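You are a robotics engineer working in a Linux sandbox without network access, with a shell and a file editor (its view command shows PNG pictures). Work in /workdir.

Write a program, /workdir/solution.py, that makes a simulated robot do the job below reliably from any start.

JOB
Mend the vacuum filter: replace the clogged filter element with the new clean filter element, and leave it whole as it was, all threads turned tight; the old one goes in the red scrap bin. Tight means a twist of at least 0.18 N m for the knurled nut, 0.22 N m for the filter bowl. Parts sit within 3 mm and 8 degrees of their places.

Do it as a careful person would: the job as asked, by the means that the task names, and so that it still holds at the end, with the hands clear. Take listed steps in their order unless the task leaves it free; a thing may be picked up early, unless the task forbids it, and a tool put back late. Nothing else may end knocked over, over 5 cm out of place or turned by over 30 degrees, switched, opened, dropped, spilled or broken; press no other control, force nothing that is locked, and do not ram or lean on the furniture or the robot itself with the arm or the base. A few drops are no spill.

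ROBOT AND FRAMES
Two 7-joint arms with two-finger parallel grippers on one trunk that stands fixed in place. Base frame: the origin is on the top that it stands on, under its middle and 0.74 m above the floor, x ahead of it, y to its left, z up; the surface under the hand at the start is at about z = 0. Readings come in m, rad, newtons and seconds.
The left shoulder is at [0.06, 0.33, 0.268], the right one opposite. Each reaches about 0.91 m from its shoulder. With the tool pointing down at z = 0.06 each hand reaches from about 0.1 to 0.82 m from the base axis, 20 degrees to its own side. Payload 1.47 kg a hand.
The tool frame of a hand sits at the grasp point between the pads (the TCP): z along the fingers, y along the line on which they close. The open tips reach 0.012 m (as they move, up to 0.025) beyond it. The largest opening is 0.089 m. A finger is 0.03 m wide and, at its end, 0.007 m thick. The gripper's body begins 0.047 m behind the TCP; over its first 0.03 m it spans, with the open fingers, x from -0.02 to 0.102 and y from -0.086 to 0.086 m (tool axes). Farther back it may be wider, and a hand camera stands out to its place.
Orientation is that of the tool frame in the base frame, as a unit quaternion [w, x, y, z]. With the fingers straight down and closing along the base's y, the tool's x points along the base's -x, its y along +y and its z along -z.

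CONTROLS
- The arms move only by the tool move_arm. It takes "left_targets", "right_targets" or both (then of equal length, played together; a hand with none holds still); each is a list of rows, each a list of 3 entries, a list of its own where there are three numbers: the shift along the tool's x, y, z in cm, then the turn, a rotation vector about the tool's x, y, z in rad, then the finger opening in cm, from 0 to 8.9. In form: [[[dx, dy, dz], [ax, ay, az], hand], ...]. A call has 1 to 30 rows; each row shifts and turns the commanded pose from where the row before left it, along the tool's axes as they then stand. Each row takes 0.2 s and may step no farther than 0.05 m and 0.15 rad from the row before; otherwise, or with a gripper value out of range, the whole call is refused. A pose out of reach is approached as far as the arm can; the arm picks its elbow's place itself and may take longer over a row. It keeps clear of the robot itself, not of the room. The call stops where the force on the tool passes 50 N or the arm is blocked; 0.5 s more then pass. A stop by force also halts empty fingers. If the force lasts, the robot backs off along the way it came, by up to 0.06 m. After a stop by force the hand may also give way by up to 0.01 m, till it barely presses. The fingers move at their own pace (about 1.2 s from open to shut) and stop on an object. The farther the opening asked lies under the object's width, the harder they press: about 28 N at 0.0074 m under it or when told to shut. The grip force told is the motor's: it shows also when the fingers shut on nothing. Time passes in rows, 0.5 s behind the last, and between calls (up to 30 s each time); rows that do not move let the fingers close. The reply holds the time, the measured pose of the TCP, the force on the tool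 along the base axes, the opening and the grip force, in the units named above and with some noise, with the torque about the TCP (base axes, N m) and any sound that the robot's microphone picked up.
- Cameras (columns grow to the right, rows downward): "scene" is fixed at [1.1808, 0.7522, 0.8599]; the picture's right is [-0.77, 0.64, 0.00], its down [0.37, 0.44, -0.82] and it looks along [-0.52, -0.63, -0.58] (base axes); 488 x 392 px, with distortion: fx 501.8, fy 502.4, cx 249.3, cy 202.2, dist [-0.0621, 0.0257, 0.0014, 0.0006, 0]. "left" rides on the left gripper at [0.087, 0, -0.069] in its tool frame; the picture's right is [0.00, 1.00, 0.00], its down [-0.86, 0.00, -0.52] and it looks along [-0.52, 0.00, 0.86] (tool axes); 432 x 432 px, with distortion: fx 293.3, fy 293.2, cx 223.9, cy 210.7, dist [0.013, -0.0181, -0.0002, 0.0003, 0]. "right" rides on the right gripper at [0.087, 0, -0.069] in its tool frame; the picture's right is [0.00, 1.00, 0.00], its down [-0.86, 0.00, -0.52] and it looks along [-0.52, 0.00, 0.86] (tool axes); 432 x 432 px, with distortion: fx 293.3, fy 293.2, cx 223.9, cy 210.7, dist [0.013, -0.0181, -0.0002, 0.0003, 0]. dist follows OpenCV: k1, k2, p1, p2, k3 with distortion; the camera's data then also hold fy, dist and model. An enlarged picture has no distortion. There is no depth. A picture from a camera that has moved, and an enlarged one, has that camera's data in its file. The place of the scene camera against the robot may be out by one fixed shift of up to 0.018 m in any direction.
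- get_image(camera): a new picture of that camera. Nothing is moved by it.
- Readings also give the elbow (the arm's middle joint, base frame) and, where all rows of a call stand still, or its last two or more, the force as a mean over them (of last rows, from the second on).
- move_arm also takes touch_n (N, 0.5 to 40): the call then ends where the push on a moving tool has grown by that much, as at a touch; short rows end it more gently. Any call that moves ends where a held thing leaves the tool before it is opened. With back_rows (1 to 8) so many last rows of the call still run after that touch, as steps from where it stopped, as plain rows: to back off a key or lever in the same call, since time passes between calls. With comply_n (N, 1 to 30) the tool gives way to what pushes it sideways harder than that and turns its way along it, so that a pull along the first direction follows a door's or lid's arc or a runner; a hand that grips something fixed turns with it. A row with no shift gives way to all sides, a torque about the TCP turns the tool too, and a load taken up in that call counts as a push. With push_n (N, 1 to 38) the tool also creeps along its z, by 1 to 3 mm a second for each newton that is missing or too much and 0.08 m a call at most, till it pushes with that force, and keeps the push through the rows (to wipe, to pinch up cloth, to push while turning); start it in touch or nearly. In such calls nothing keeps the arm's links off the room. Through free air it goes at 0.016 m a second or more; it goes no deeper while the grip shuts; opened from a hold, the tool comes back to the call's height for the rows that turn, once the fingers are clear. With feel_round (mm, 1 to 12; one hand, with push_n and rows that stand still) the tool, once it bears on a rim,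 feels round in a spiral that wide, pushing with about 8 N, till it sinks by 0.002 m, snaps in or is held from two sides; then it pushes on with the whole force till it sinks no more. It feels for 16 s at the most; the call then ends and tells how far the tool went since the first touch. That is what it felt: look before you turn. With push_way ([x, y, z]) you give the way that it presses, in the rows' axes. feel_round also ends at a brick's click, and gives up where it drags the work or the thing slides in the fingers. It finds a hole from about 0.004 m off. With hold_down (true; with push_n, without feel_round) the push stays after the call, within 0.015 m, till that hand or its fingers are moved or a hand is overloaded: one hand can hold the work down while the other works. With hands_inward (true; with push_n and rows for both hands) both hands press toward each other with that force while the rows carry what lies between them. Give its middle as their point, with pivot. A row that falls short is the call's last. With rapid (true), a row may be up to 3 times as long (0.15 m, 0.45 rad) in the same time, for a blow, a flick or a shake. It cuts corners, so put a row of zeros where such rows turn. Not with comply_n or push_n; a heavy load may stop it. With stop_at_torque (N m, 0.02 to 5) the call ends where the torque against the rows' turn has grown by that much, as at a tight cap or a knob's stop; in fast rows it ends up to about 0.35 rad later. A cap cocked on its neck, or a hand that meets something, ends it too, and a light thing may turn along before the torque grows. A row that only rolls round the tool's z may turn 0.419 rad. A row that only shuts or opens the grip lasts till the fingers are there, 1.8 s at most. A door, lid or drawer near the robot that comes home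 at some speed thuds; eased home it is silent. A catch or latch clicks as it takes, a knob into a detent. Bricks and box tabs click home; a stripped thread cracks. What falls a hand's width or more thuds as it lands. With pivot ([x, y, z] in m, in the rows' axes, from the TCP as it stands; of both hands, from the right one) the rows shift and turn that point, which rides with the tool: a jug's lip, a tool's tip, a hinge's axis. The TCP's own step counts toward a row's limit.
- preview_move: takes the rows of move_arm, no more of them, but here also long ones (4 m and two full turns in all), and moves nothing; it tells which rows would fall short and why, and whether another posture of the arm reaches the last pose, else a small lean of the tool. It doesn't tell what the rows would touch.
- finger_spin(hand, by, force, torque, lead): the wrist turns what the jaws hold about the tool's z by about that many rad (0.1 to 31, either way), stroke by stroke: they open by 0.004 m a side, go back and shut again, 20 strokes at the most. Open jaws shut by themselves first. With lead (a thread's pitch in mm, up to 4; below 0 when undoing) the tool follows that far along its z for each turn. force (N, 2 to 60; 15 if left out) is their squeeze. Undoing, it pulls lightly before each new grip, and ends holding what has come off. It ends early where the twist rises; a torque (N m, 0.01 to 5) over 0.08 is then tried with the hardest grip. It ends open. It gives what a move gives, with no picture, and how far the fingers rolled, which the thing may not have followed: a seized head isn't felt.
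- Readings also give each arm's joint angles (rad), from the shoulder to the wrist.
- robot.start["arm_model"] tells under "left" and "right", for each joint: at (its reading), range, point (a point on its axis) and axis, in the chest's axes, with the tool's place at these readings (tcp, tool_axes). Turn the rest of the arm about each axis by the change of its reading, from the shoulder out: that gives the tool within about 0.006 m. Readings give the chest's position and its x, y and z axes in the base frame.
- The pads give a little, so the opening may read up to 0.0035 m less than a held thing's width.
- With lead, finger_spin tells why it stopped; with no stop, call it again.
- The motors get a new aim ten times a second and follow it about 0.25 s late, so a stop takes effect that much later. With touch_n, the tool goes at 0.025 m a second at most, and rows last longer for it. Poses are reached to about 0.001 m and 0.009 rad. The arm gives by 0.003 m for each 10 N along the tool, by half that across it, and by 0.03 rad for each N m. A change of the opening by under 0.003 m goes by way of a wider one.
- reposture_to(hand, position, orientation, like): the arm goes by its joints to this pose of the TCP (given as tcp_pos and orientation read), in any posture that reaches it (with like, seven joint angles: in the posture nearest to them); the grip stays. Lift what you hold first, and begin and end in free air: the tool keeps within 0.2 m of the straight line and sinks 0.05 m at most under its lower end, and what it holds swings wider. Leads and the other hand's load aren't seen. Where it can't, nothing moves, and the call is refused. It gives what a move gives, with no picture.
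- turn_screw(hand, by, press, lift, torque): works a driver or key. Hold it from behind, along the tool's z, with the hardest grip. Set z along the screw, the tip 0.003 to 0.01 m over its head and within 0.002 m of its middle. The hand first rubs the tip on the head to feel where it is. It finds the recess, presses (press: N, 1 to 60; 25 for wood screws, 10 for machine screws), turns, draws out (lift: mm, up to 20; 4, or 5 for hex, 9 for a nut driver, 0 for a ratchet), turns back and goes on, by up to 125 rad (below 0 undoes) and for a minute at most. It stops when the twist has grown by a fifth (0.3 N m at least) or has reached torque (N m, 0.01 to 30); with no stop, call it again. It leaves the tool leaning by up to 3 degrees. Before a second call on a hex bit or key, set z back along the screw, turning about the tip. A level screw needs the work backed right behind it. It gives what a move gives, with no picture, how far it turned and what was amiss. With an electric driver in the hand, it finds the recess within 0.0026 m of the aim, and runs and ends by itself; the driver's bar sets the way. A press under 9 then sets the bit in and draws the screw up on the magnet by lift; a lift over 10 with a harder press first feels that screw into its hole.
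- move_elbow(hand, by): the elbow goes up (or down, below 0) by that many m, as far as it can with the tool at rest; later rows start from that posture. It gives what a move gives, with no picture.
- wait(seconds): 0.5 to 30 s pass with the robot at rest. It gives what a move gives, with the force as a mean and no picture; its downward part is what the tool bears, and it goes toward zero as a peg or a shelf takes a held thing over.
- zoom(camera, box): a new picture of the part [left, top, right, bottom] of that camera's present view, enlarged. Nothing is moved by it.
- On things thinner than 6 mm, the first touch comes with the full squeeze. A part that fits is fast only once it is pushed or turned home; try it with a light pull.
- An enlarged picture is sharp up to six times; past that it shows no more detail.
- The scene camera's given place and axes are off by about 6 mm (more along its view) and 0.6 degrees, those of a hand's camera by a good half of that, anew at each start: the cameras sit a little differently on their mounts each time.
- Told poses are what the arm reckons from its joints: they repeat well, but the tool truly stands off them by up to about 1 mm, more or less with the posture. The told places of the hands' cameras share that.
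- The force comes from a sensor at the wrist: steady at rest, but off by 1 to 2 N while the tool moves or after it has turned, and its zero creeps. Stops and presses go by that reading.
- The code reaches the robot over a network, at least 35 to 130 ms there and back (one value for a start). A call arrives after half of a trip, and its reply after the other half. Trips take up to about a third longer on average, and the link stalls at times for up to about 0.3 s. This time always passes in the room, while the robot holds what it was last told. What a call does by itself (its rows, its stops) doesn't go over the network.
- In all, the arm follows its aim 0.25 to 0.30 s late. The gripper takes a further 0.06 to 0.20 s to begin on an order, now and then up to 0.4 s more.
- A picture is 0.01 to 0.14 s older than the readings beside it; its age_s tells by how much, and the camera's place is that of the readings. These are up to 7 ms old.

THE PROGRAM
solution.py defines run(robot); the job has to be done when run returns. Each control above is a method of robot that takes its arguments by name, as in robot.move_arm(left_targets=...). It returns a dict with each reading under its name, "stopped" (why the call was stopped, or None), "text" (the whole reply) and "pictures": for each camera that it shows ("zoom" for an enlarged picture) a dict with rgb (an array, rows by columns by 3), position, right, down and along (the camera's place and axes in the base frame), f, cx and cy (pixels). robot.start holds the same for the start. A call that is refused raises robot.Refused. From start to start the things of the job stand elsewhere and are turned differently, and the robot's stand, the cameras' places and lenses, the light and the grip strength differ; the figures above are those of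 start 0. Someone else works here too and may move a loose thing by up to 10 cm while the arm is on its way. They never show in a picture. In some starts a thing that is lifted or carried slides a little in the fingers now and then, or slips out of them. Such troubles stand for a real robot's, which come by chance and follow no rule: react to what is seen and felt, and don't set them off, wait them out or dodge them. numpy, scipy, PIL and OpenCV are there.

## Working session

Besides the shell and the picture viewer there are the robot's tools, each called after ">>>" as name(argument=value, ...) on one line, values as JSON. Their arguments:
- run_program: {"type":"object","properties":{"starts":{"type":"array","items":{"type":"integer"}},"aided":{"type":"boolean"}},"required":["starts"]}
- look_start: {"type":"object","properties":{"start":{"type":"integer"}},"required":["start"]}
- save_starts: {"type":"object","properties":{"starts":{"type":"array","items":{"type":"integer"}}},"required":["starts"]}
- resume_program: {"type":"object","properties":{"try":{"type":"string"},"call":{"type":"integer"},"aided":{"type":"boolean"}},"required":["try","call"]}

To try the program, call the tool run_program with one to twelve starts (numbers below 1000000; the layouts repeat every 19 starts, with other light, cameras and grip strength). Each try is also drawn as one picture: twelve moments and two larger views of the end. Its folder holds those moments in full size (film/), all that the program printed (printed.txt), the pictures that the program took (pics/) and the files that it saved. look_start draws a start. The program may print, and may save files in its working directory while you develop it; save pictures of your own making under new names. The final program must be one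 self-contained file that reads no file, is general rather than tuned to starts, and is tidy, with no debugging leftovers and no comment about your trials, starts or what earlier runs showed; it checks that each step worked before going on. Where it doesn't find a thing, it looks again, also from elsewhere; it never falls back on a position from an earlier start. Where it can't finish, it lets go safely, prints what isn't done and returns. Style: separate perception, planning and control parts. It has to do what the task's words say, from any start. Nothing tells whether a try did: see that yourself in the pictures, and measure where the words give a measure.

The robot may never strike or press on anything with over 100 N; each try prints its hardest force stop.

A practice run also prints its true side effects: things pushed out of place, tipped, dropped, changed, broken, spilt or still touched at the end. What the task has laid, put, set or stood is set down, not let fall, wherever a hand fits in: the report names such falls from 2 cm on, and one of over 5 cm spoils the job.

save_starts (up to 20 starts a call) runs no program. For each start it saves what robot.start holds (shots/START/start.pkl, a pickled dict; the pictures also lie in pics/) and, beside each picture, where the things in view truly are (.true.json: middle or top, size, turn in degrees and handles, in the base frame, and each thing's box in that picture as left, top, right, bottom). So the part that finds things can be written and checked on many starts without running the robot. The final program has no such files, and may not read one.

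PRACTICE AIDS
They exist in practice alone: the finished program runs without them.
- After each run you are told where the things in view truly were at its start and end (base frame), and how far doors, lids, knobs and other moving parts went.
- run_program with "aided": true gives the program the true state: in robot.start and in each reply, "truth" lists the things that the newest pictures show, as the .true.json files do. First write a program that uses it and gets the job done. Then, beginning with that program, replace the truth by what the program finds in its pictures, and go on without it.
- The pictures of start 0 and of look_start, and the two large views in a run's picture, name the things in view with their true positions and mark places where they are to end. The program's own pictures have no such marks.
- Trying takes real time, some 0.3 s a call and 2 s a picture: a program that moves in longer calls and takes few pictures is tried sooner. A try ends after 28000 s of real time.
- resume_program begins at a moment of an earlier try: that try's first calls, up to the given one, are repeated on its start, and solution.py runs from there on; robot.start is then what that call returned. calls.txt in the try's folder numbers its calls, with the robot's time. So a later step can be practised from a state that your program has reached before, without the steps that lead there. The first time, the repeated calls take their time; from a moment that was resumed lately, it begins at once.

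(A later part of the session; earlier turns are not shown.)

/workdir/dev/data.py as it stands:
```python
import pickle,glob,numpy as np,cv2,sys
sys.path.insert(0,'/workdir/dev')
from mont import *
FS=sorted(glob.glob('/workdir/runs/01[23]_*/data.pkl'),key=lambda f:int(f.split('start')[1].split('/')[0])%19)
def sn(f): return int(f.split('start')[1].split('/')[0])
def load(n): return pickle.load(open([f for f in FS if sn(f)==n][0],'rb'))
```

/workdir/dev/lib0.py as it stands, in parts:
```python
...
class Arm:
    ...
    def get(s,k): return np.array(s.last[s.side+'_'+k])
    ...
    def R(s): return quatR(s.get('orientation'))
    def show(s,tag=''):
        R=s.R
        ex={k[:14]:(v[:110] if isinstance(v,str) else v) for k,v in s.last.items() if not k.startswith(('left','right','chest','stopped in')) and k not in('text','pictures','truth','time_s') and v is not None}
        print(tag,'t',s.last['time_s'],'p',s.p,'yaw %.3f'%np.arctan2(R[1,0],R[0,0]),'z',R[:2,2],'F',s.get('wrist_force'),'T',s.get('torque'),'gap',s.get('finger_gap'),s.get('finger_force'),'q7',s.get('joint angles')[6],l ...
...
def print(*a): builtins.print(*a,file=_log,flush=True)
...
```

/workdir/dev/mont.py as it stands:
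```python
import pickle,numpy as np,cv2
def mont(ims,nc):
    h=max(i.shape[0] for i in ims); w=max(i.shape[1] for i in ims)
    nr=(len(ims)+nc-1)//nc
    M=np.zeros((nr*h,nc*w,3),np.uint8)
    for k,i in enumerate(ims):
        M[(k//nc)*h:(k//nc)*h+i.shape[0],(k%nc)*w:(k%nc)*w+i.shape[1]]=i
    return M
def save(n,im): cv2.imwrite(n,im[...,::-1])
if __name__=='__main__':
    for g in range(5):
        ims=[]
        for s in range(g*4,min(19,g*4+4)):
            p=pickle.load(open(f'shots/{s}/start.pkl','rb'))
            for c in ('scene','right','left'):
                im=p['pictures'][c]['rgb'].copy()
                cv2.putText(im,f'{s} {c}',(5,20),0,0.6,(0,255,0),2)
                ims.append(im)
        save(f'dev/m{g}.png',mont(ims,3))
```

View /workdir/dev/m1.png

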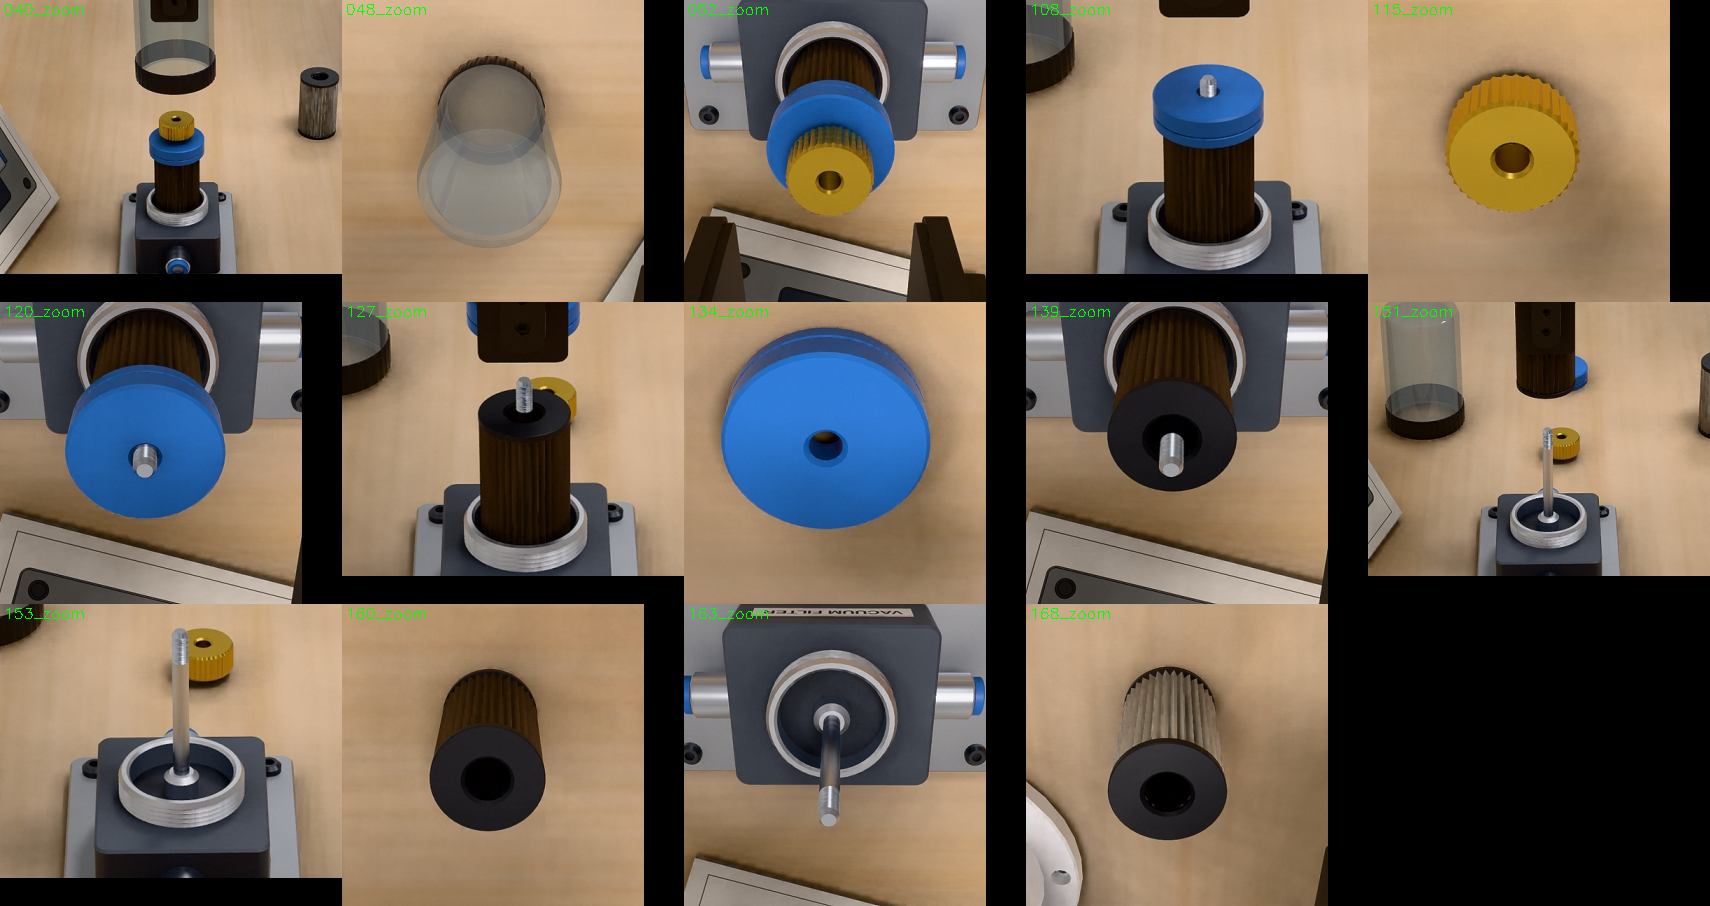

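View /workdir/dev/m.png

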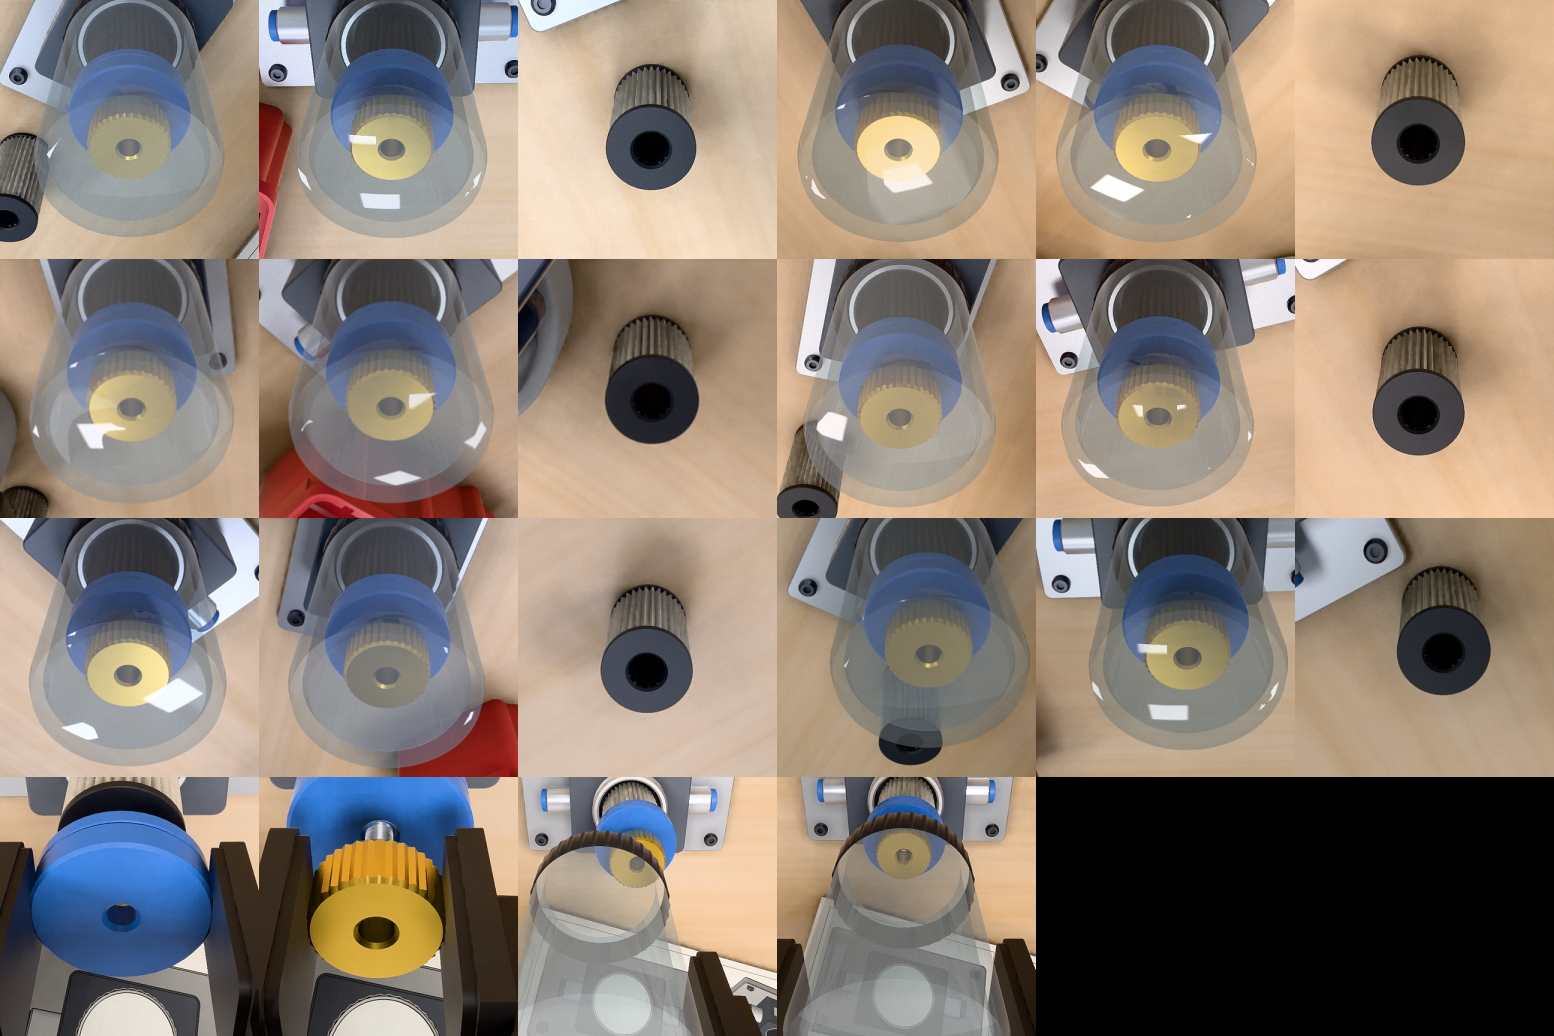

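```bash
cd /workdir; cat > dev/t1.py <<'E'
from data import *
rows=[]
for n in (19,26,28,12,16,24,30,37):
    d=load(n)
    for side in ('scene','left','right'):
        ims=[d['start']['pictures']['scene']['rgb']] if side=='scene' else [x['pic']['rgb'][:260] for x in d['D'] if x['side']==side and x['tag'] in('start','home','over')]
        p=np.concatenate([cv2.GaussianBlur(i,(0,0),1).reshape(-1,3) for i in ims]).astype(float)
        p=p[p.max(1)>70]; L=np.log(p+12)
        w=L[:,0]-L[:,2]; y=2*L[:,1]-L[:,0]-L[:,2]
        H=np.histogram2d(y,w,bins=(100,240),range=((-.25,.25),(-.3,.9)))[0][::-1]
        im=np.dstack([np.clip(np.log1p(H)*25,0,255).astype(np.uint8)]*3); im[50,:,2]=255; im[:,60,2]=255; im[:,160,0]=160
        cv2.putText(im,f'{n} {side}',(2,12),0,.4,(0,255,0)); rows.append(im)
save('/workdir/dev/m.png',mont(rows,6))
E
cd dev; python3 t1.py
```

```text
(no output)
```

View /workdir/dev/m.png

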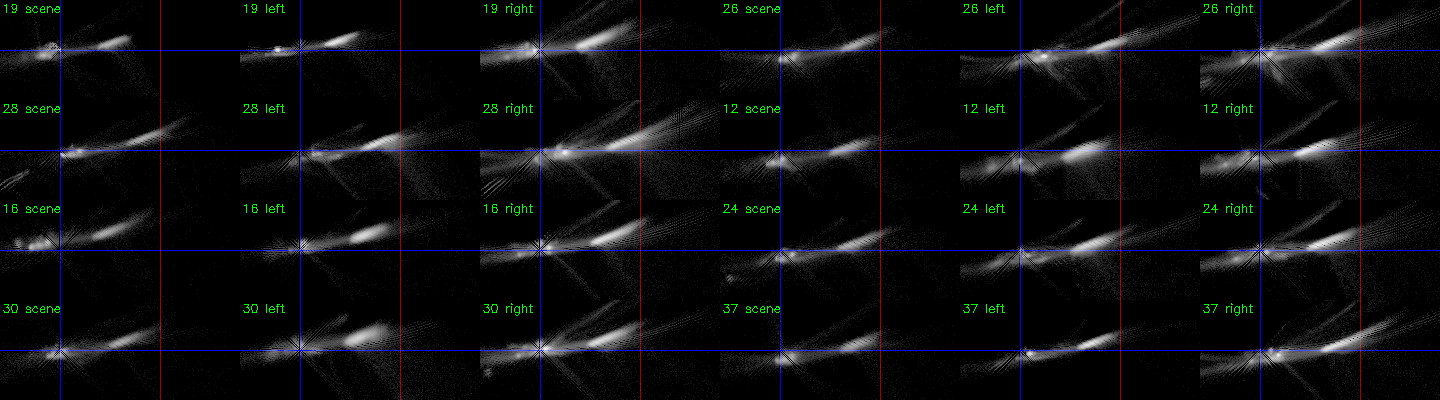

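```bash
cd /workdir; mkdir -p src; cat > dev/t2.py <<'E'
from data import *
def proj(pic,P):
    d=P-np.array(pic['position']); z=d@pic['along']; x=d@pic['right']/z; y=d@pic['down']/z
    k=pic.get('dist',[0]*5); r2=x*x+y*y; s=1+k[0]*r2+k[1]*r2*r2
    return np.stack([pic['f']*x*s+pic['cx'],pic.get('fy',pic['f'])*y*s+pic['cy']],-1)
ims=[]
for n in (16,4,17):
    d=load(n)
    T={t['name']:t for x in d['D'] for t in x['truth'] if 'centre' in t}
    b=T['red scrap bin']; c=np.array(b['centre'])*[1,1,0]; a=np.radians(b['yaw']); R=np.array([[np.cos(a),-np.sin(a),0],[np.sin(a),np.cos(a),0],[0,0,1]])
    M=np.array([(.051,.085,.075),(.051,-.048,.075),(.048,-.085,.042),(.04,-.05,0),(.04,.075,0)]); M=np.r_[M,M*[-1,1,1]]
    pics=[d['start']['pictures']['scene']]+[x['pic'] for x in d['D'] if x['tag'] in('start','home','over')]
    k=0
    for p in pics:
        u=proj(p,c+[0,0,.04]); 
        if not(40<u[0]<390 and 40<u[1]<300) or k>=5: continue
        k+=1; z=(c-p['position'])@p['along']; h=.11*p['f']/z; s=150/h
        im=cv2.warpAffine(p['rgb'],np.array([[s,0,150-s*u[0]],[0,s,150-s*u[1]]]),(300,300),flags=cv2.INTER_CUBIC)
        for q in (proj(p,M@R.T+c)-u)*s+150: cv2.circle(im,(int(q[0]),int(q[1])),2,(0,255,0),-1)
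        ims.append(im)
save('/workdir/dev/m.png',mont(ims,5))
E
cd dev; python3 t2.py
```

```text
(no output)
```

View /workdir/dev/m.png

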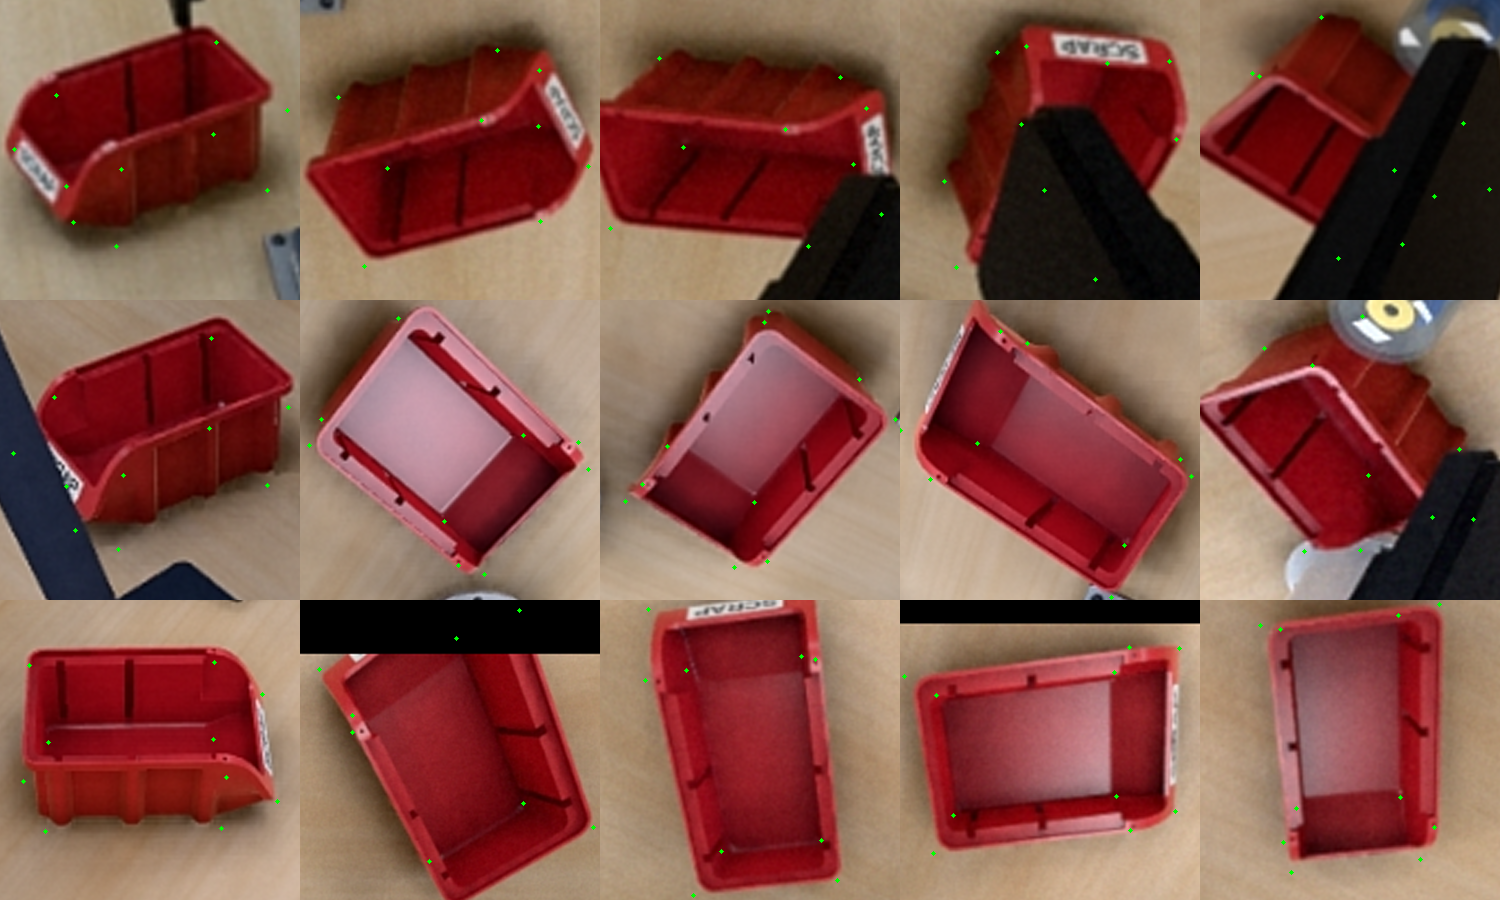

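```bash
cd /workdir; cat > src/00_head.py <<'E'
"""Mend the vacuum filter: bowl, nut and cap off, elements changed, all put back and turned tight.

The file has four parts: the shapes of things, perception, planning and control.
Lengths are in metres and angles in radians, in the base frame unless said otherwise.
"""
from dataclasses import dataclass, replace
from functools import cached_property
from itertools import product

import cv2
import numpy as np
from scipy import ndimage
from scipy.spatial.transform import Rotation

UP = np.array([0.0, 0.0, 1.0])


def at(point, z):
    """The point at height z over or under the given one."""
    return np.array([point[0], point[1], z], float)


def unit(v):
    return v / np.maximum(np.linalg.norm(v, axis=-1, keepdims=True), 1e-12)


def heading(angle):
    return np.stack([np.cos(angle), np.sin(angle), np.zeros_like(angle)], -1)


def about_z(angle):
    return Rotation.from_rotvec(angle * UP).as_matrix()


def wrapped(angle):
    return (angle + np.pi) % (2 * np.pi) - np.pi


def apart(a, b):
    """Level distance between points."""
    return np.linalg.norm(np.asarray(a)[..., :2] - np.asarray(b)[..., :2], axis=-1)


def grid(centre, reach, step):
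    """A square of points on the table, indexed by x, then y."""
    ticks = np.arange(-round(reach / step), round(reach / step) + 1) * step
    x, y = np.meshgrid(centre[0] + ticks, centre[1] + ticks, indexing="ij")
    return np.stack([x, y, np.zeros_like(x)], -1)

E
cat > src/10_coarse.py <<'E'

class View:
    """A picture with its camera, and its pixels sorted by colour against the wooden table."""

    def __init__(self, picture, shift=0.0, hand=()):
        self.rgb = np.asarray(picture["rgb"])
        self.eye = np.array(picture["position"]) + shift
        self.axes = np.array([picture[k] for k in ("right", "down", "along")], float)
        self.focal = np.array([picture["f"], picture.get("fy", picture["f"])])
        self.middle = np.array([picture["cx"], picture["cy"]])
        self.dist = picture.get("dist")
        self.clear = np.ones(self.rgb.shape[:2], np.uint8)
        for corners in hand:
            hull = cv2.convexHull(self.project(corners)[0].astype(np.int32))
            cv2.fillConvexPoly(self.clear, hull, 0)

    def project(self, points):
        """Pixels and depths of points."""
        local = (points - self.eye) @ self.axes.T
        depth = np.maximum(local[..., 2], 1e-3)
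        flat = local[..., :2] / depth[..., None]
        if self.dist is not None:
            r2 = np.minimum((flat ** 2).sum(-1, keepdims=True), 1.3)
            flat = flat * (1 + self.dist[0] * r2 + self.dist[1] * r2 ** 2)
        return flat * self.focal + self.middle, depth

    def lookup(self, image, pixels):
        """The image's values at the pixels, and zero where the view shows the hand or nothing."""
        height, width = self.clear.shape
        u, v = np.moveaxis(np.rint(pixels).astype(int), -1, 0)
        inside = (u >= 0) & (u < width) & (v >= 0) & (v < height)
        u, v = np.clip(u, 0, width - 1), np.clip(v, 0, height - 1)
        return image[v, u] * (inside & (self.clear[v, u] > 0))

    def shows(self, colour, points):
        return self.lookup(self.colours[colour], self.project(points)[0])

    @cached_property
    def colours(self):
        rgb = cv2.GaussianBlur(self.rgb.astype(np.float32), (0, 0), 0.8)
        r, g, b = np.moveaxis(np.log(rgb + 12), -1, 0)
        warm = r - b
        yellow = 2 * g - r - b - 0.3 * (warm - 0.2)
        light = rgb.mean(-1)
        woody = (warm > 0.2) & (warm < 0.6) & (abs(yellow) < 0.07) & (light > 70)
        wood_warm, wood_light = 0.35, 170.0
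        if woody.mean() > 0.04:
            wood_warm, wood_light = np.median(warm[woody]), np.median(light[woody])
            yellow = yellow - np.median(yellow[woody])
        red = (yellow < -0.22) & (warm > 0)
        blue = (warm < wood_warm - 0.75) & (rgb[..., 2] > 0.55 * wood_light)
        dark = (light < 0.45 * wood_light) & ~red & ~blue
        wood = (warm > 0.65 * wood_warm - 0.02) & (warm < wood_warm + 0.35) & (abs(yellow + 0.02) < 0.08) & ~dark
        return {"any": np.ones_like(red), "wood": wood, "red": red, "blue": blue, "dark": dark,
                "gold": (yellow > 0.08) & (warm > 0.45 * wood_warm) & ~dark,
                "drab": ~(wood | red | blue) & (yellow < 0.15)}

    def share(self, colour, points, radius):
        """How much of a square of that half width around each point has the colour."""
        pixels, depth = self.project(points)
        half = (radius * self.focal[0] / depth)[..., None]
        size = self.clear.shape[::-1]
        u0, v0 = np.moveaxis(np.clip(np.rint(pixels - half), 0, size).astype(int), -1, 0)
        u1, v1 = np.moveaxis(np.clip(np.rint(pixels + half) + 1, 0, size).astype(int), -1, 0)
        hits, seen = (t[v1, u1] - t[v0, u1] - t[v1, u0] + t[v0, u0]
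                      for t in (cv2.integral(self.colours[colour] * self.clear), cv2.integral(self.clear)))
        return hits / np.maximum(seen, 1)

    def spot(self, colour, points, radius):
        """How much each point looks like the middle of a lone spot of that colour and radius."""
        return self.share(colour, points, 0.7 * radius) - self.share(colour, points, 2.4 * radius)


def agreed(views, points, score):
    """The mean score over the views that show each point; few views count for less."""
    seen = [view.shows("any", points) for view in views]
    return sum(s * score(view) for s, view in zip(seen, views)) / (sum(seen) + 1.0)


def peaks(points, score, least, count):
    """The best separate maxima of a score."""
    found = []
    while len(found) < count and score.max() > least:
        found.append(points[np.unravel_index(score.argmax(), score.shape)])
        score = np.where(apart(points, found[-1]) < 0.035, least, score)
    return found


def bare_table(views, points):
    """Where a view sees wood at or behind the point, so that nothing is there."""
    return np.any([view.shows("wood", points) for view in views], 0)


def filter_score(views):
    points = grid((0.4, 0.0), 0.7, 0.005)
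    look = agreed(views, points + 0.11 * UP, lambda view: (
        view.spot("gold", points + 0.121 * UP, 0.013)
        + view.share("blue", points + 0.1 * UP, 0.02) - view.share("blue", points + 0.1 * UP, 0.05)
        + 0.5 * view.share("dark", points + 0.035 * UP, 0.03)))
    bare = bare_table(views, points).astype(np.float32)
    island = ndimage.uniform_filter(bare, 41) - 2 * ndimage.uniform_filter(bare, 11)
    return points, look * np.clip(island / 0.45, 0, 1)


def find_filter(views):
    """Likely places of the filter: a gold nut on a blue cap over a dark body, with table around it."""
    points, score = filter_score(views)
    return peaks(points, score, 0.12, 3)


def find_bin(views):
    """Middle and yaw of the scrap bin, or None: its edges lie on red, with no red just beyond."""
    points = grid((0.4, 0.0), 0.75, 0.01)
    red = agreed(views, points, lambda view: view.spot("red", points + 0.035 * UP, 0.06)
                 * view.share("red", points + 0.005 * UP, 0.02))
    best = None
    for rough in peaks(points, red, 0.15, 2):
        step, margin = 0.002, 55
        near = grid(rough, 0.16, step)
        layers = {z: agreed(views, near + z * UP, lambda view: 1.0 * view.shows("red", near + z * UP)
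                            - view.shows("wood", near + z * UP)).astype(np.float32) for z in BIN_OUTLINES}
        for yaw in np.arange(0, 2 * np.pi, np.radians(4)):
            local = grid((0, 0), margin * step, step) @ about_z(yaw)
            fit = 0
            for z, (width, front, back) in BIN_OUTLINES.items():
                outside = np.max([abs(local[..., 0]) - width, front - local[..., 1], local[..., 1] - back], 0)
                stencil = np.exp(-(outside / 0.008) ** 2) * np.where(outside < 0, 1.0, -0.6)
                stencil = (stencil / stencil[stencil > 0].sum()).astype(np.float32)
                fit = fit + cv2.matchTemplate(layers[z], stencil, cv2.TM_CCORR) / len(layers)
            i, j = np.unravel_index(fit.argmax(), fit.shape)
            if best is None or fit[i, j] > best[0]:
                best = fit[i, j], near[i + margin, j + margin], yaw
    return best

BIN_OUTLINES = {0.0: (0.041, -0.047, 0.075), 0.04: (0.046, -0.083, 0.079), 0.073: (0.05, -0.05, 0.084)}
E
cat > dev/t3.py <<'E'
from data import *
import time
exec(open('/workdir/src/00_head.py').read()+open('/workdir/src/10_coarse.py').read())
np.set_printoptions(precision=3,suppress=True)
def fingers(x):
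    g=x['gap']/2
    return [np.array([(a,s*b,z) for a in(-.021,.021) for b,z in((g-.005,.021),(g+.014,.021),(g-.005,-.03),(.1,-.03))])@x['R'].T+x['p'] for s in(1,-1)]
def V(x): return View(x['pic'],0,fingers(x))
if __name__=='__main__':
  ims=[]
  for f in FS:
    d=pickle.load(open(f,'rb')); D=d['D']
    T={t['name']:t for x in D[::-1] for t in x['truth'] if 'centre' in t}
    vs=[V(D[i]) for i in (0,2,4,5,7,9)]
    t0=time.time(); P,S=filter_score(vs); c=peaks(P,S,0,3); t1=time.time()
    sc=lambda p:round(float(S[apart(P,p)<1e-6][0]),2)
    o=f"{sn(f)} F err {apart(c[0],T['filter bowl']['centre'])*1e3:.0f} {[sc(p) for p in c]} {t1-t0:.1f}s"
    vs+=[V(x) for x in D if x['tag']=='over']
    S=agreed(vs,P+.056*UP,lambda v:v.spot('dark',P+.056*UP,.017)); c=peaks(P,S,0,3)
    o+=f" | E err {apart(c[0],T['clean filter element']['centre'])*1e3:.0f} {[sc(p) for p in c]}"
    t0=time.time(); b=find_bin(vs); t=T.get('red scrap bin',{'centre':[0,0],'yaw':0})
    o+=f" | B {b[0]:.2f} err {apart(b[1],t['centre'])*1e3:.0f} {np.degrees(wrapped(b[2]-np.radians(t['yaw']))):.0f} {time.time()-t0:.1f}s"
    print(o)
    P=grid((.4,0),.6,.005); im=np.dstack([bare_table(vs,P)*255]*3).astype(np.uint8)[::-1,::-1].copy(); cv2.putText(im,str(sn(f)),(2,12),0,.4,(0,255,0)); ims.append(im)
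  save('/workdir/dev/m.png',mont(ims,7))
E
cd dev; python3 t3.py
```

```text
19 F err 7 [0.82, 0.23, 0.18] 0.7s | E err 1 [0.62, 0.41, 0.35] | B 0.55 err 8 2 1.5s
20 F err 0 [0.91, 0.24, 0.14] 0.6s | E err 3 [0.56, 0.44, 0.38] | B 0.47 err 2 -1 1.4s
21 F err 0 [0.66, 0.24, 0.21] 0.6s | E err 6 [0.47, 0.46, 0.36] | B 0.50 err 5 -1 1.4s
22 F err 0 [0.76, 0.12, 0.1] 0.7s | E err 2 [0.53, 0.44, 0.34] | B 0.50 err 5 5 1.4s
4 F err 0 [0.74, 0.12, 0.11] 0.6s | E err 1 [0.58, 0.46, 0.45] | B 0.58 err 8 3 1.4s
24 F err 5 [0.88, 0.14, 0.1] 0.7s | E err 4 [0.64, 0.5, 0.35] | B 0.53 err 5 -2 1.4s
25 F err 5 [0.93, 0.22, 0.15] 0.7s | E err 5 [0.52, 0.38, 0.37] | B 0.44 err 5 1 1.4s
26 F err 0 [0.86, 0.21, 0.2] 0.6s | E err 8 [0.47, 0.4, 0.35] | B 0.48 err 8 2 1.5s
27 F err 5 [0.83, 0.2, 0.17] 0.6s | E err 4 [0.6, 0.46, 0.34] | B 0.54 err 4 0 1.4s
28 F err 9 [0.65, 0.26, 0.23] 0.7s | E err 6 [0.57, 0.41, 0.36] | B 0.57 err 7 2 2.0s
9 F err 5 [0.58, 0.28, 0.2] 0.7s | E err 5 [0.61, 0.4, 0.34] | B 0.57 err 7 2 1.5s
29 F err 5 [0.69, 0.16, 0.15] 0.6s | E err 2 [0.47, 0.37, 0.3] | B 0.49 err 7 -2 1.4s
30 F err 4 [0.89, 0.12, 0.11] 0.6s | E err 2 [0.57, 0.45, 0.39] | B 0.56 err 4 0 1.5s
12 F err 5 [0.79, 0.3, 0.16] 0.7s | E err 2 [0.64, 0.52, 0.44] | B 0.55 err 6 0 2.1s
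32 F err 0 [0.99, 0.23, 0.18] 0.9s | E err 2 [0.62, 0.43, 0.4] | B 0.49 err 4 -1 2.1s
14 F err 5 [0.92, 0.38, 0.19] 0.9s | E err 2 [0.65, 0.5, 0.29] | B 0.51 err 6 -3 2.0s
15 F err 0 [0.89, 0.18, 0.16] 1.0s | E err 2 [0.65, 0.51, 0.34] | B 0.55 err 6 -1 2.1s
16 F err 7 [0.81, 0.24, 0.09] 1.0s | E err 2 [0.51, 0.42, 0.39] | B 0.46 err 5 -1 1.7s
35 F err 5 [0.79, 0.31, 0.11] 0.9s | E err 3 [0.59, 0.48, 0.4] | B 0.48 err 6 3 1.7s
17 F err 5 [0.9, 0.13, 0.11] 0.6s | E err 6 [0.62, 0.46, 0.34] | B 0.53 err 3 0 1.4s
37 F err 5 [0.93, 0.23, 0.14] 0.6s | E err 3 [0.56, 0.38, 0.3] | B 0.44 err 9 1 1.5s
```

View /workdir/dev/m.png

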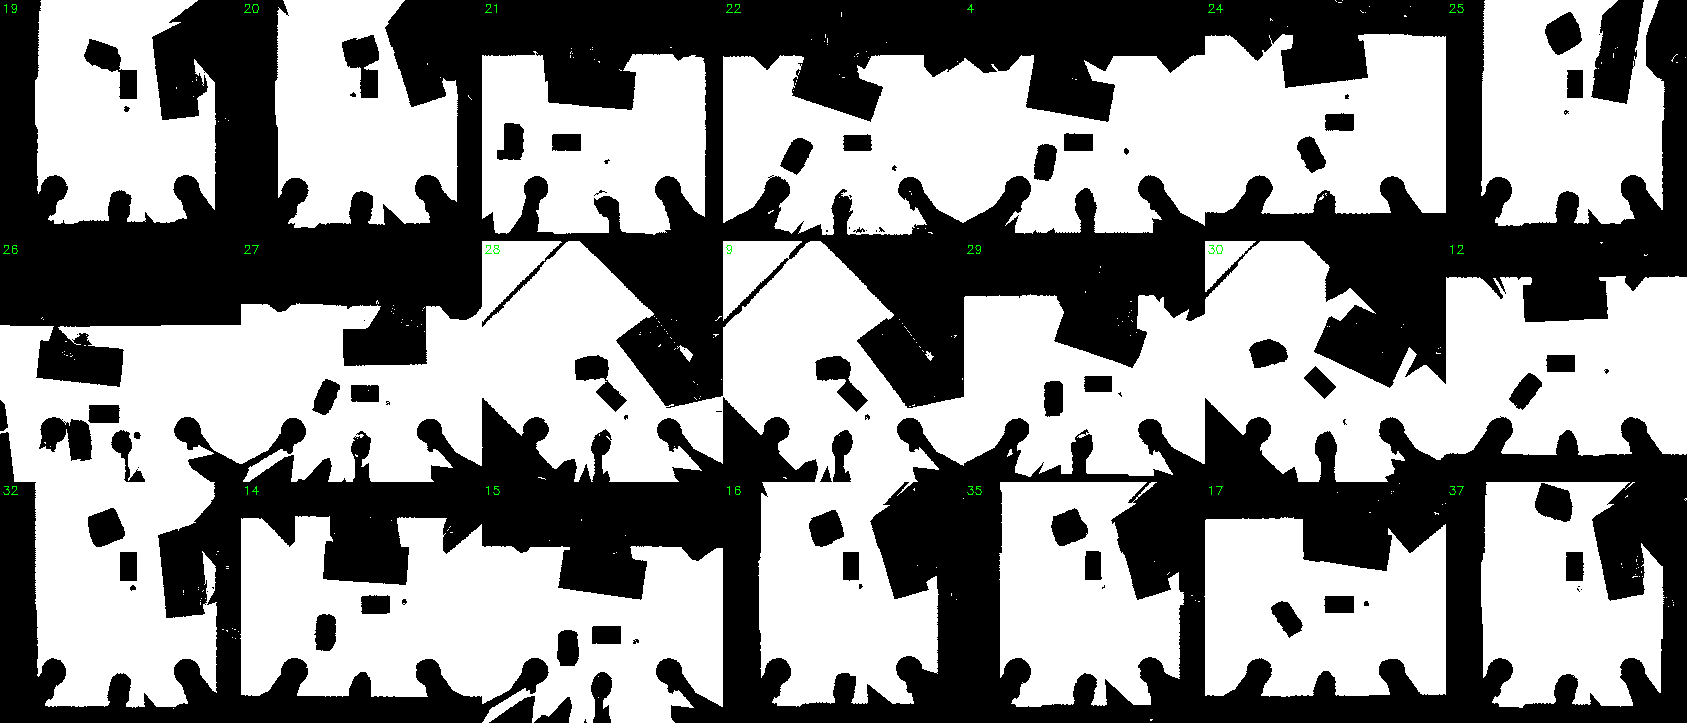

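```bash
cd /workdir; cat > src/05_shapes.py <<'E'

# ---------------------------------------------------------------- shapes

@dataclass(frozen=True)
class Part:
    """A round part. Heights are measured from its foot."""
    name: str
    colour: str
    radius: float
    height: float
    seat: float      # height of the foot over the table when fitted
    entry: float     # the same where it first meets the stud or the parts on it
    hold: float      # height at which the pads take it
    opening: float   # finger gap that passes round it
    rings: tuple     # circular edges: radius, height, side from which all of it shows, seen from outside too
    faces: tuple     # circles on which its colour shows: radius, height
    pitch: float = 0.0
    turns: float = 0.0
    tight: float = 0.0


BOWL = Part("filter bowl", "drab", 0.028, 0.092, 0.042, 0.122, 0.069, 0.078,
            rings=((0.028, 0.0, 0, True), (0.0265, 0.013, 2, True), (0.0265, 0.086, 2, True)),
            faces=((0.02, 0.005), (0.02, 0.05), (0.02, 0.09)), pitch=0.002, turns=3.0, tight=0.22)
NUT = Part("knurled nut", "gold", 0.013, 0.016, 0.106, 0.113, 0.0135, 0.044,
           rings=((0.0125, 0.016, 1, True), (0.0125, 0.0, -1, True), (0.004, 0.016, 1, False), (0.004, 0.0, -1, False)),
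           faces=((0.007, 0.016), (0.011, 0.016)), pitch=0.001, turns=5.6, tight=0.18)
CAP = Part("baffle cap", "blue", 0.0205, 0.012, 0.094, 0.113, 0.012, 0.06,
           rings=((0.0205, 0.011, 1, True), (0.0205, 0.0, -1, True), (0.0043, 0.012, 1, False),
                  (0.0178, 0.0, -1, False), (0.0035, 0.004, -1, False)),
           faces=((0.009, 0.012), (0.018, 0.012)))
NEW = Part("clean element", "dark", 0.017, 0.056, 0.042, 0.113, 0.044, 0.054,
           rings=((0.017, 0.056, 1, True), (0.017, 0.0, -1, True), (0.0077, 0.056, 1, False), (0.0077, 0.0, -1, False)),
           faces=((0.01, 0.056), (0.015, 0.056)))
OLD = replace(NEW, name="clogged element")


@dataclass
class Lie:
    """How a part lies: its foot and the direction from there to its top."""
    foot: np.ndarray
    axis: np.ndarray

    def point(self, height):
        return self.foot + height * self.axis

    def circle(self, count):
        """Unit vectors round the axis."""
        u = unit(np.cross(self.axis, np.eye(3)[np.argmin(abs(self.axis))]))
        angle = np.arange(count)[:, None] * 2 * np.pi / count
        return np.cos(angle) * u + np.sin(angle) * np.cross(self.axis, u)

E
cat > src/12_fine.py <<'E'


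def part_edges(part, lie, eye):
    """Points on the part's visible edges, and the directions across them as the eye sees them."""
    points, tangents = [], []
    for radius, height, side, outer in part.rings:
        out = lie.circle(64 if outer else 32)
        ring = lie.point(height) + radius * out
        whole = side == 2 or side * ((eye - lie.point(height)) @ lie.axis) > 0
        shown = whole | (outer & (((eye - ring) * out).sum(1) > 0))
        points.append(ring[shown])
        tangents.append(np.cross(lie.axis, out[shown]))
    toward = np.cross(np.cross(lie.axis, eye - lie.foot), lie.axis)
    cos = part.radius / np.linalg.norm(toward)
    if cos < 0.9:
        heights = np.arange(0.002, part.height - 0.001, 0.003)[:, None]
        for sin in np.sqrt(1 - cos ** 2) * np.array([1, -1]):
            out = cos * unit(toward) + sin * np.cross(lie.axis, unit(toward))
            points.append(lie.point(heights) + part.rings[1][0] * out)
            tangents.append(np.tile(lie.axis, (len(heights), 1)))
    points = np.concatenate(points)
    return points, unit(np.cross(np.concatenate(tangents), points - eye))


class EdgeFit:
    """Fits the edges of a round part to an enlarged view."""

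    def __init__(self, view, part, near):
        self.view, self.part = view, part
        self.pixel = float(view.project(near)[1]) / view.focal[0]
        log = np.log(view.rgb.astype(np.float32) + 30)
        grey = log.mean(-1, keepdims=True)
        tones = grey + 2 * (log - grey)
        self.sharp = cv2.GaussianBlur(tones, (0, 0), 1.0)
        self.soft = cv2.GaussianBlur(tones, (0, 0), max(1.0, 0.0005 / self.pixel))

    def tones(self, image, points):
        pixels = self.view.project(points)[0].astype(np.float32)
        return cv2.remap(image, pixels, None, cv2.INTER_LINEAR, borderMode=cv2.BORDER_REPLICATE)

    def coloured(self, lie, shifts):
        faces = np.concatenate([lie.point(h) + r * lie.circle(16) for r, h in self.part.faces])
        return self.view.shows(self.part.colour, faces + shifts[:, None]).mean(1)

    def search(self, lie, shifts):
        """The lie, moved by the shift at which edges and colour agree best."""
        points, across = part_edges(self.part, lie, self.view.eye)
        moved = points + shifts[:, None]
        step = np.linalg.norm(self.tones(self.soft, moved + 0.0008 * across)
                              - self.tones(self.soft, moved - 0.0008 * across), axis=-1)
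        score = (step / (step + 0.2)).mean(1) + 0.25 * self.coloured(lie, shifts)
        return Lie(lie.foot + shifts[score.argmax()], lie.axis)

    def nearest_edges(self, points, across, reach):
        """For each point the offset of the likeliest edge within reach, and its strength from 0 to 1."""
        half = int(np.ceil(reach / self.pixel)) + 2
        ticks = np.arange(-half, half + 1) * self.pixel
        line = self.tones(self.sharp, points[:, None] + ticks[:, None] * across[:, None])
        step = np.linalg.norm(line[:, 2:] - line[:, :-2], axis=-1)
        before, here, after = step[:, :-2], step[:, 1:-1], step[:, 2:]
        crest = here * ((here >= before) & (here > after))
        best = np.arange(len(points)), (crest / (crest + 0.3) * np.exp(-(ticks[2:-2] / reach) ** 2)).argmax(1)
        between = 0.5 * (after - before)[best] / np.maximum((2 * here - before - after)[best], 1e-4)
        strength = crest[best] ** 2 / (crest[best] ** 2 + 0.06 ** 2)
        return ticks[2:-2][best[1]] + np.clip(between, -1, 1) * self.pixel, strength

    def refine(self, lie, expected, slack, frame=np.eye(3)):
        """The fitted lie, and a match from 0 to 1.

        slack tells how far it may shift along, then turn about, the frame's axes from the expected lie.
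        """
        top = self.part.height
        spring = np.kron(np.eye(2), frame.T) * (0.001 / np.array(slack))[:, None]
        for reach in (0.002, 0.0015, 0.0012, 0.001, 0.0008, 0.0008, 0.0008):
            points, across = part_edges(self.part, lie, self.view.eye)
            offset, strength = self.nearest_edges(points, across, reach)
            rows = np.hstack([across, np.cross(points - lie.point(top), across)])
            back = np.r_[expected.point(top) - lie.point(top), np.cross(lie.axis, expected.axis)]
            change = np.zeros(6)
            for _ in range(3):
                weight = np.sqrt(strength / (1 + ((offset - rows @ change) / (0.3 * reach)) ** 2))
                change = np.linalg.lstsq(np.vstack([rows * weight[:, None], spring]),
                                         np.r_[offset * weight, spring @ back], rcond=None)[0]
            axis = Rotation.from_rotvec(change[3:]).apply(lie.axis)
            lie = Lie(lie.point(top) + change[:3] - top * axis, axis)
        self.dbg = points, across, offset, strength
        match = np.mean(strength * (abs(offset) < 0.0005))
        return lie, match * (0.5 + 0.5 * self.coloured(lie, np.zeros((1, 3)))[0])
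E
cat > dev/t4.py <<'E'
from data import *
import time,json
exec(''.join(open(f).read() for f in sorted(glob.glob('/workdir/src/[01]*.py'))))
np.set_printoptions(precision=2,suppress=True)
def pic(f):
    p=json.load(open(f+'.json')); p['rgb']=cv2.imread(f+'.png')[...,::-1].copy(); return p
def fit(p,part,foot,zs=1e-5,reach=.012):
    v=View(p); g=Lie(np.array(foot,float),UP); e=EdgeFit(v,part,g.point(part.height))
    l=e.search(g,grid((0,0),reach,.001).reshape(-1,3)); l,m=e.refine(l,l,[1,1,zs,1e-4,1e-4,1e-4])
    im=v.rgb.copy(); P,A,o,s=e.dbg
    for u,oo,ss in zip(v.project(P)[0],o,s): cv2.circle(im,tuple(np.rint(u*8).astype(int).tolist()),8,(0,255,0) if abs(oo)<.0005 and ss>.5 else (255,0,0),-1,cv2.LINE_AA,3)
    return l,m,im,e
if __name__=='__main__':
  ims=[]
  r='/workdir/runs/007_start3/pics/'; q='/workdir/runs/010_start3/pics/'
  for f,part,foot in [(r+'048',BOWL,(.38,-.27,0)),(r+'115',NUT,(.2805,-.22,0)),(r+'134',CAP,(.28,-.33,0)),(r+'160',OLD,(.3,.079,0)),(r+'168',NEW,(.163,-.254,0)),(r+'052',NUT,(.29,-.07,.106)),(r+'120',CAP,(.29,-.07,.094)),(r+'139',OLD,(.29,-.07,.042)),(q+'205',CAP,(.29,-.07,.114)),(q+'222',NUT,(.29,-.07,.117)),(q+'265',BOWL,(.298,-.087,.138)),(glob.glob('/workdir/runs/014*/pics/*zoom.png')[0][:-9],BOWL,(.29,-.07,.138))]:
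    p=pic(f+'_zoom'); l,m,im,e=fit(p,part,foot); l2,m2,im,e=fit(p,part,foot,1)
    print(part.name,(l.foot-foot)*1e3,round(m,2),(l2.foot-foot)*1e3,round(m2,2),np.array(p['right'])); ims.append(im)
  save('/workdir/dev/m.png',mont(ims,4))
E
cd dev; python3 t4.py
```

```text
filter bowl [-7.6 -1.5 -0. ] 0.49 [-7.26 -1.52 -1.05] 0.5 [-0.  1.  0.]
knurled nut [-2.17 -1.86 -0.  ] 0.71 [ 1.06 -1.86 -5.41] 0.88 [ 0.  1. -0.]
baffle cap [-2.63 -2.11 -0.  ] 0.98 [-2.29 -2.13 -0.67] 0.98 [ 0.  1. -0.]
clogged element [-3.85 -1.3   0.  ] 0.96 [-4.31 -1.28  1.19] 0.97 [-0.01  1.   -0.  ]
clean element [-3.43  2.67  0.  ] 0.93 [-3.41  2.88  0.35] 0.92 [ 1. -0. -0.]
knurled nut [-3.64 -1.93  0.  ] 0.7 [ 1.6 -2.2 -6.7] 0.78 [-0.  1.  0.]
baffle cap [-2.82 -1.89 -0.  ] 0.95 [-2.43 -1.91 -0.76] 0.93 [ 0.  1. -0.]
clogged element [-3.01 -1.88  0.  ] 0.93 [-3.21 -1.88  0.36] 0.93 [ 0.  1. -0.]
baffle cap [-2.98 -1.64 -0.  ] 0.92 [-2.69 -1.65 -0.35] 0.95 [ 0.  1. -0.]
knurled nut [-1.63 -1.78 -0.  ] 0.77 [ 1.06 -2.11 -2.69] 0.83 [ 0.  1. -0.]
filter bowl [-11.11  -0.69  -0.  ] 0.29 [-10.91  -0.74  -0.45] 0.31 [-0.  1. -0.]
filter bowl [-8.94 -1.75 -0.  ] 0.36 [-7.65 -1.89 -4.1 ] 0.56 [-0.01  1.   -0.  ]
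```

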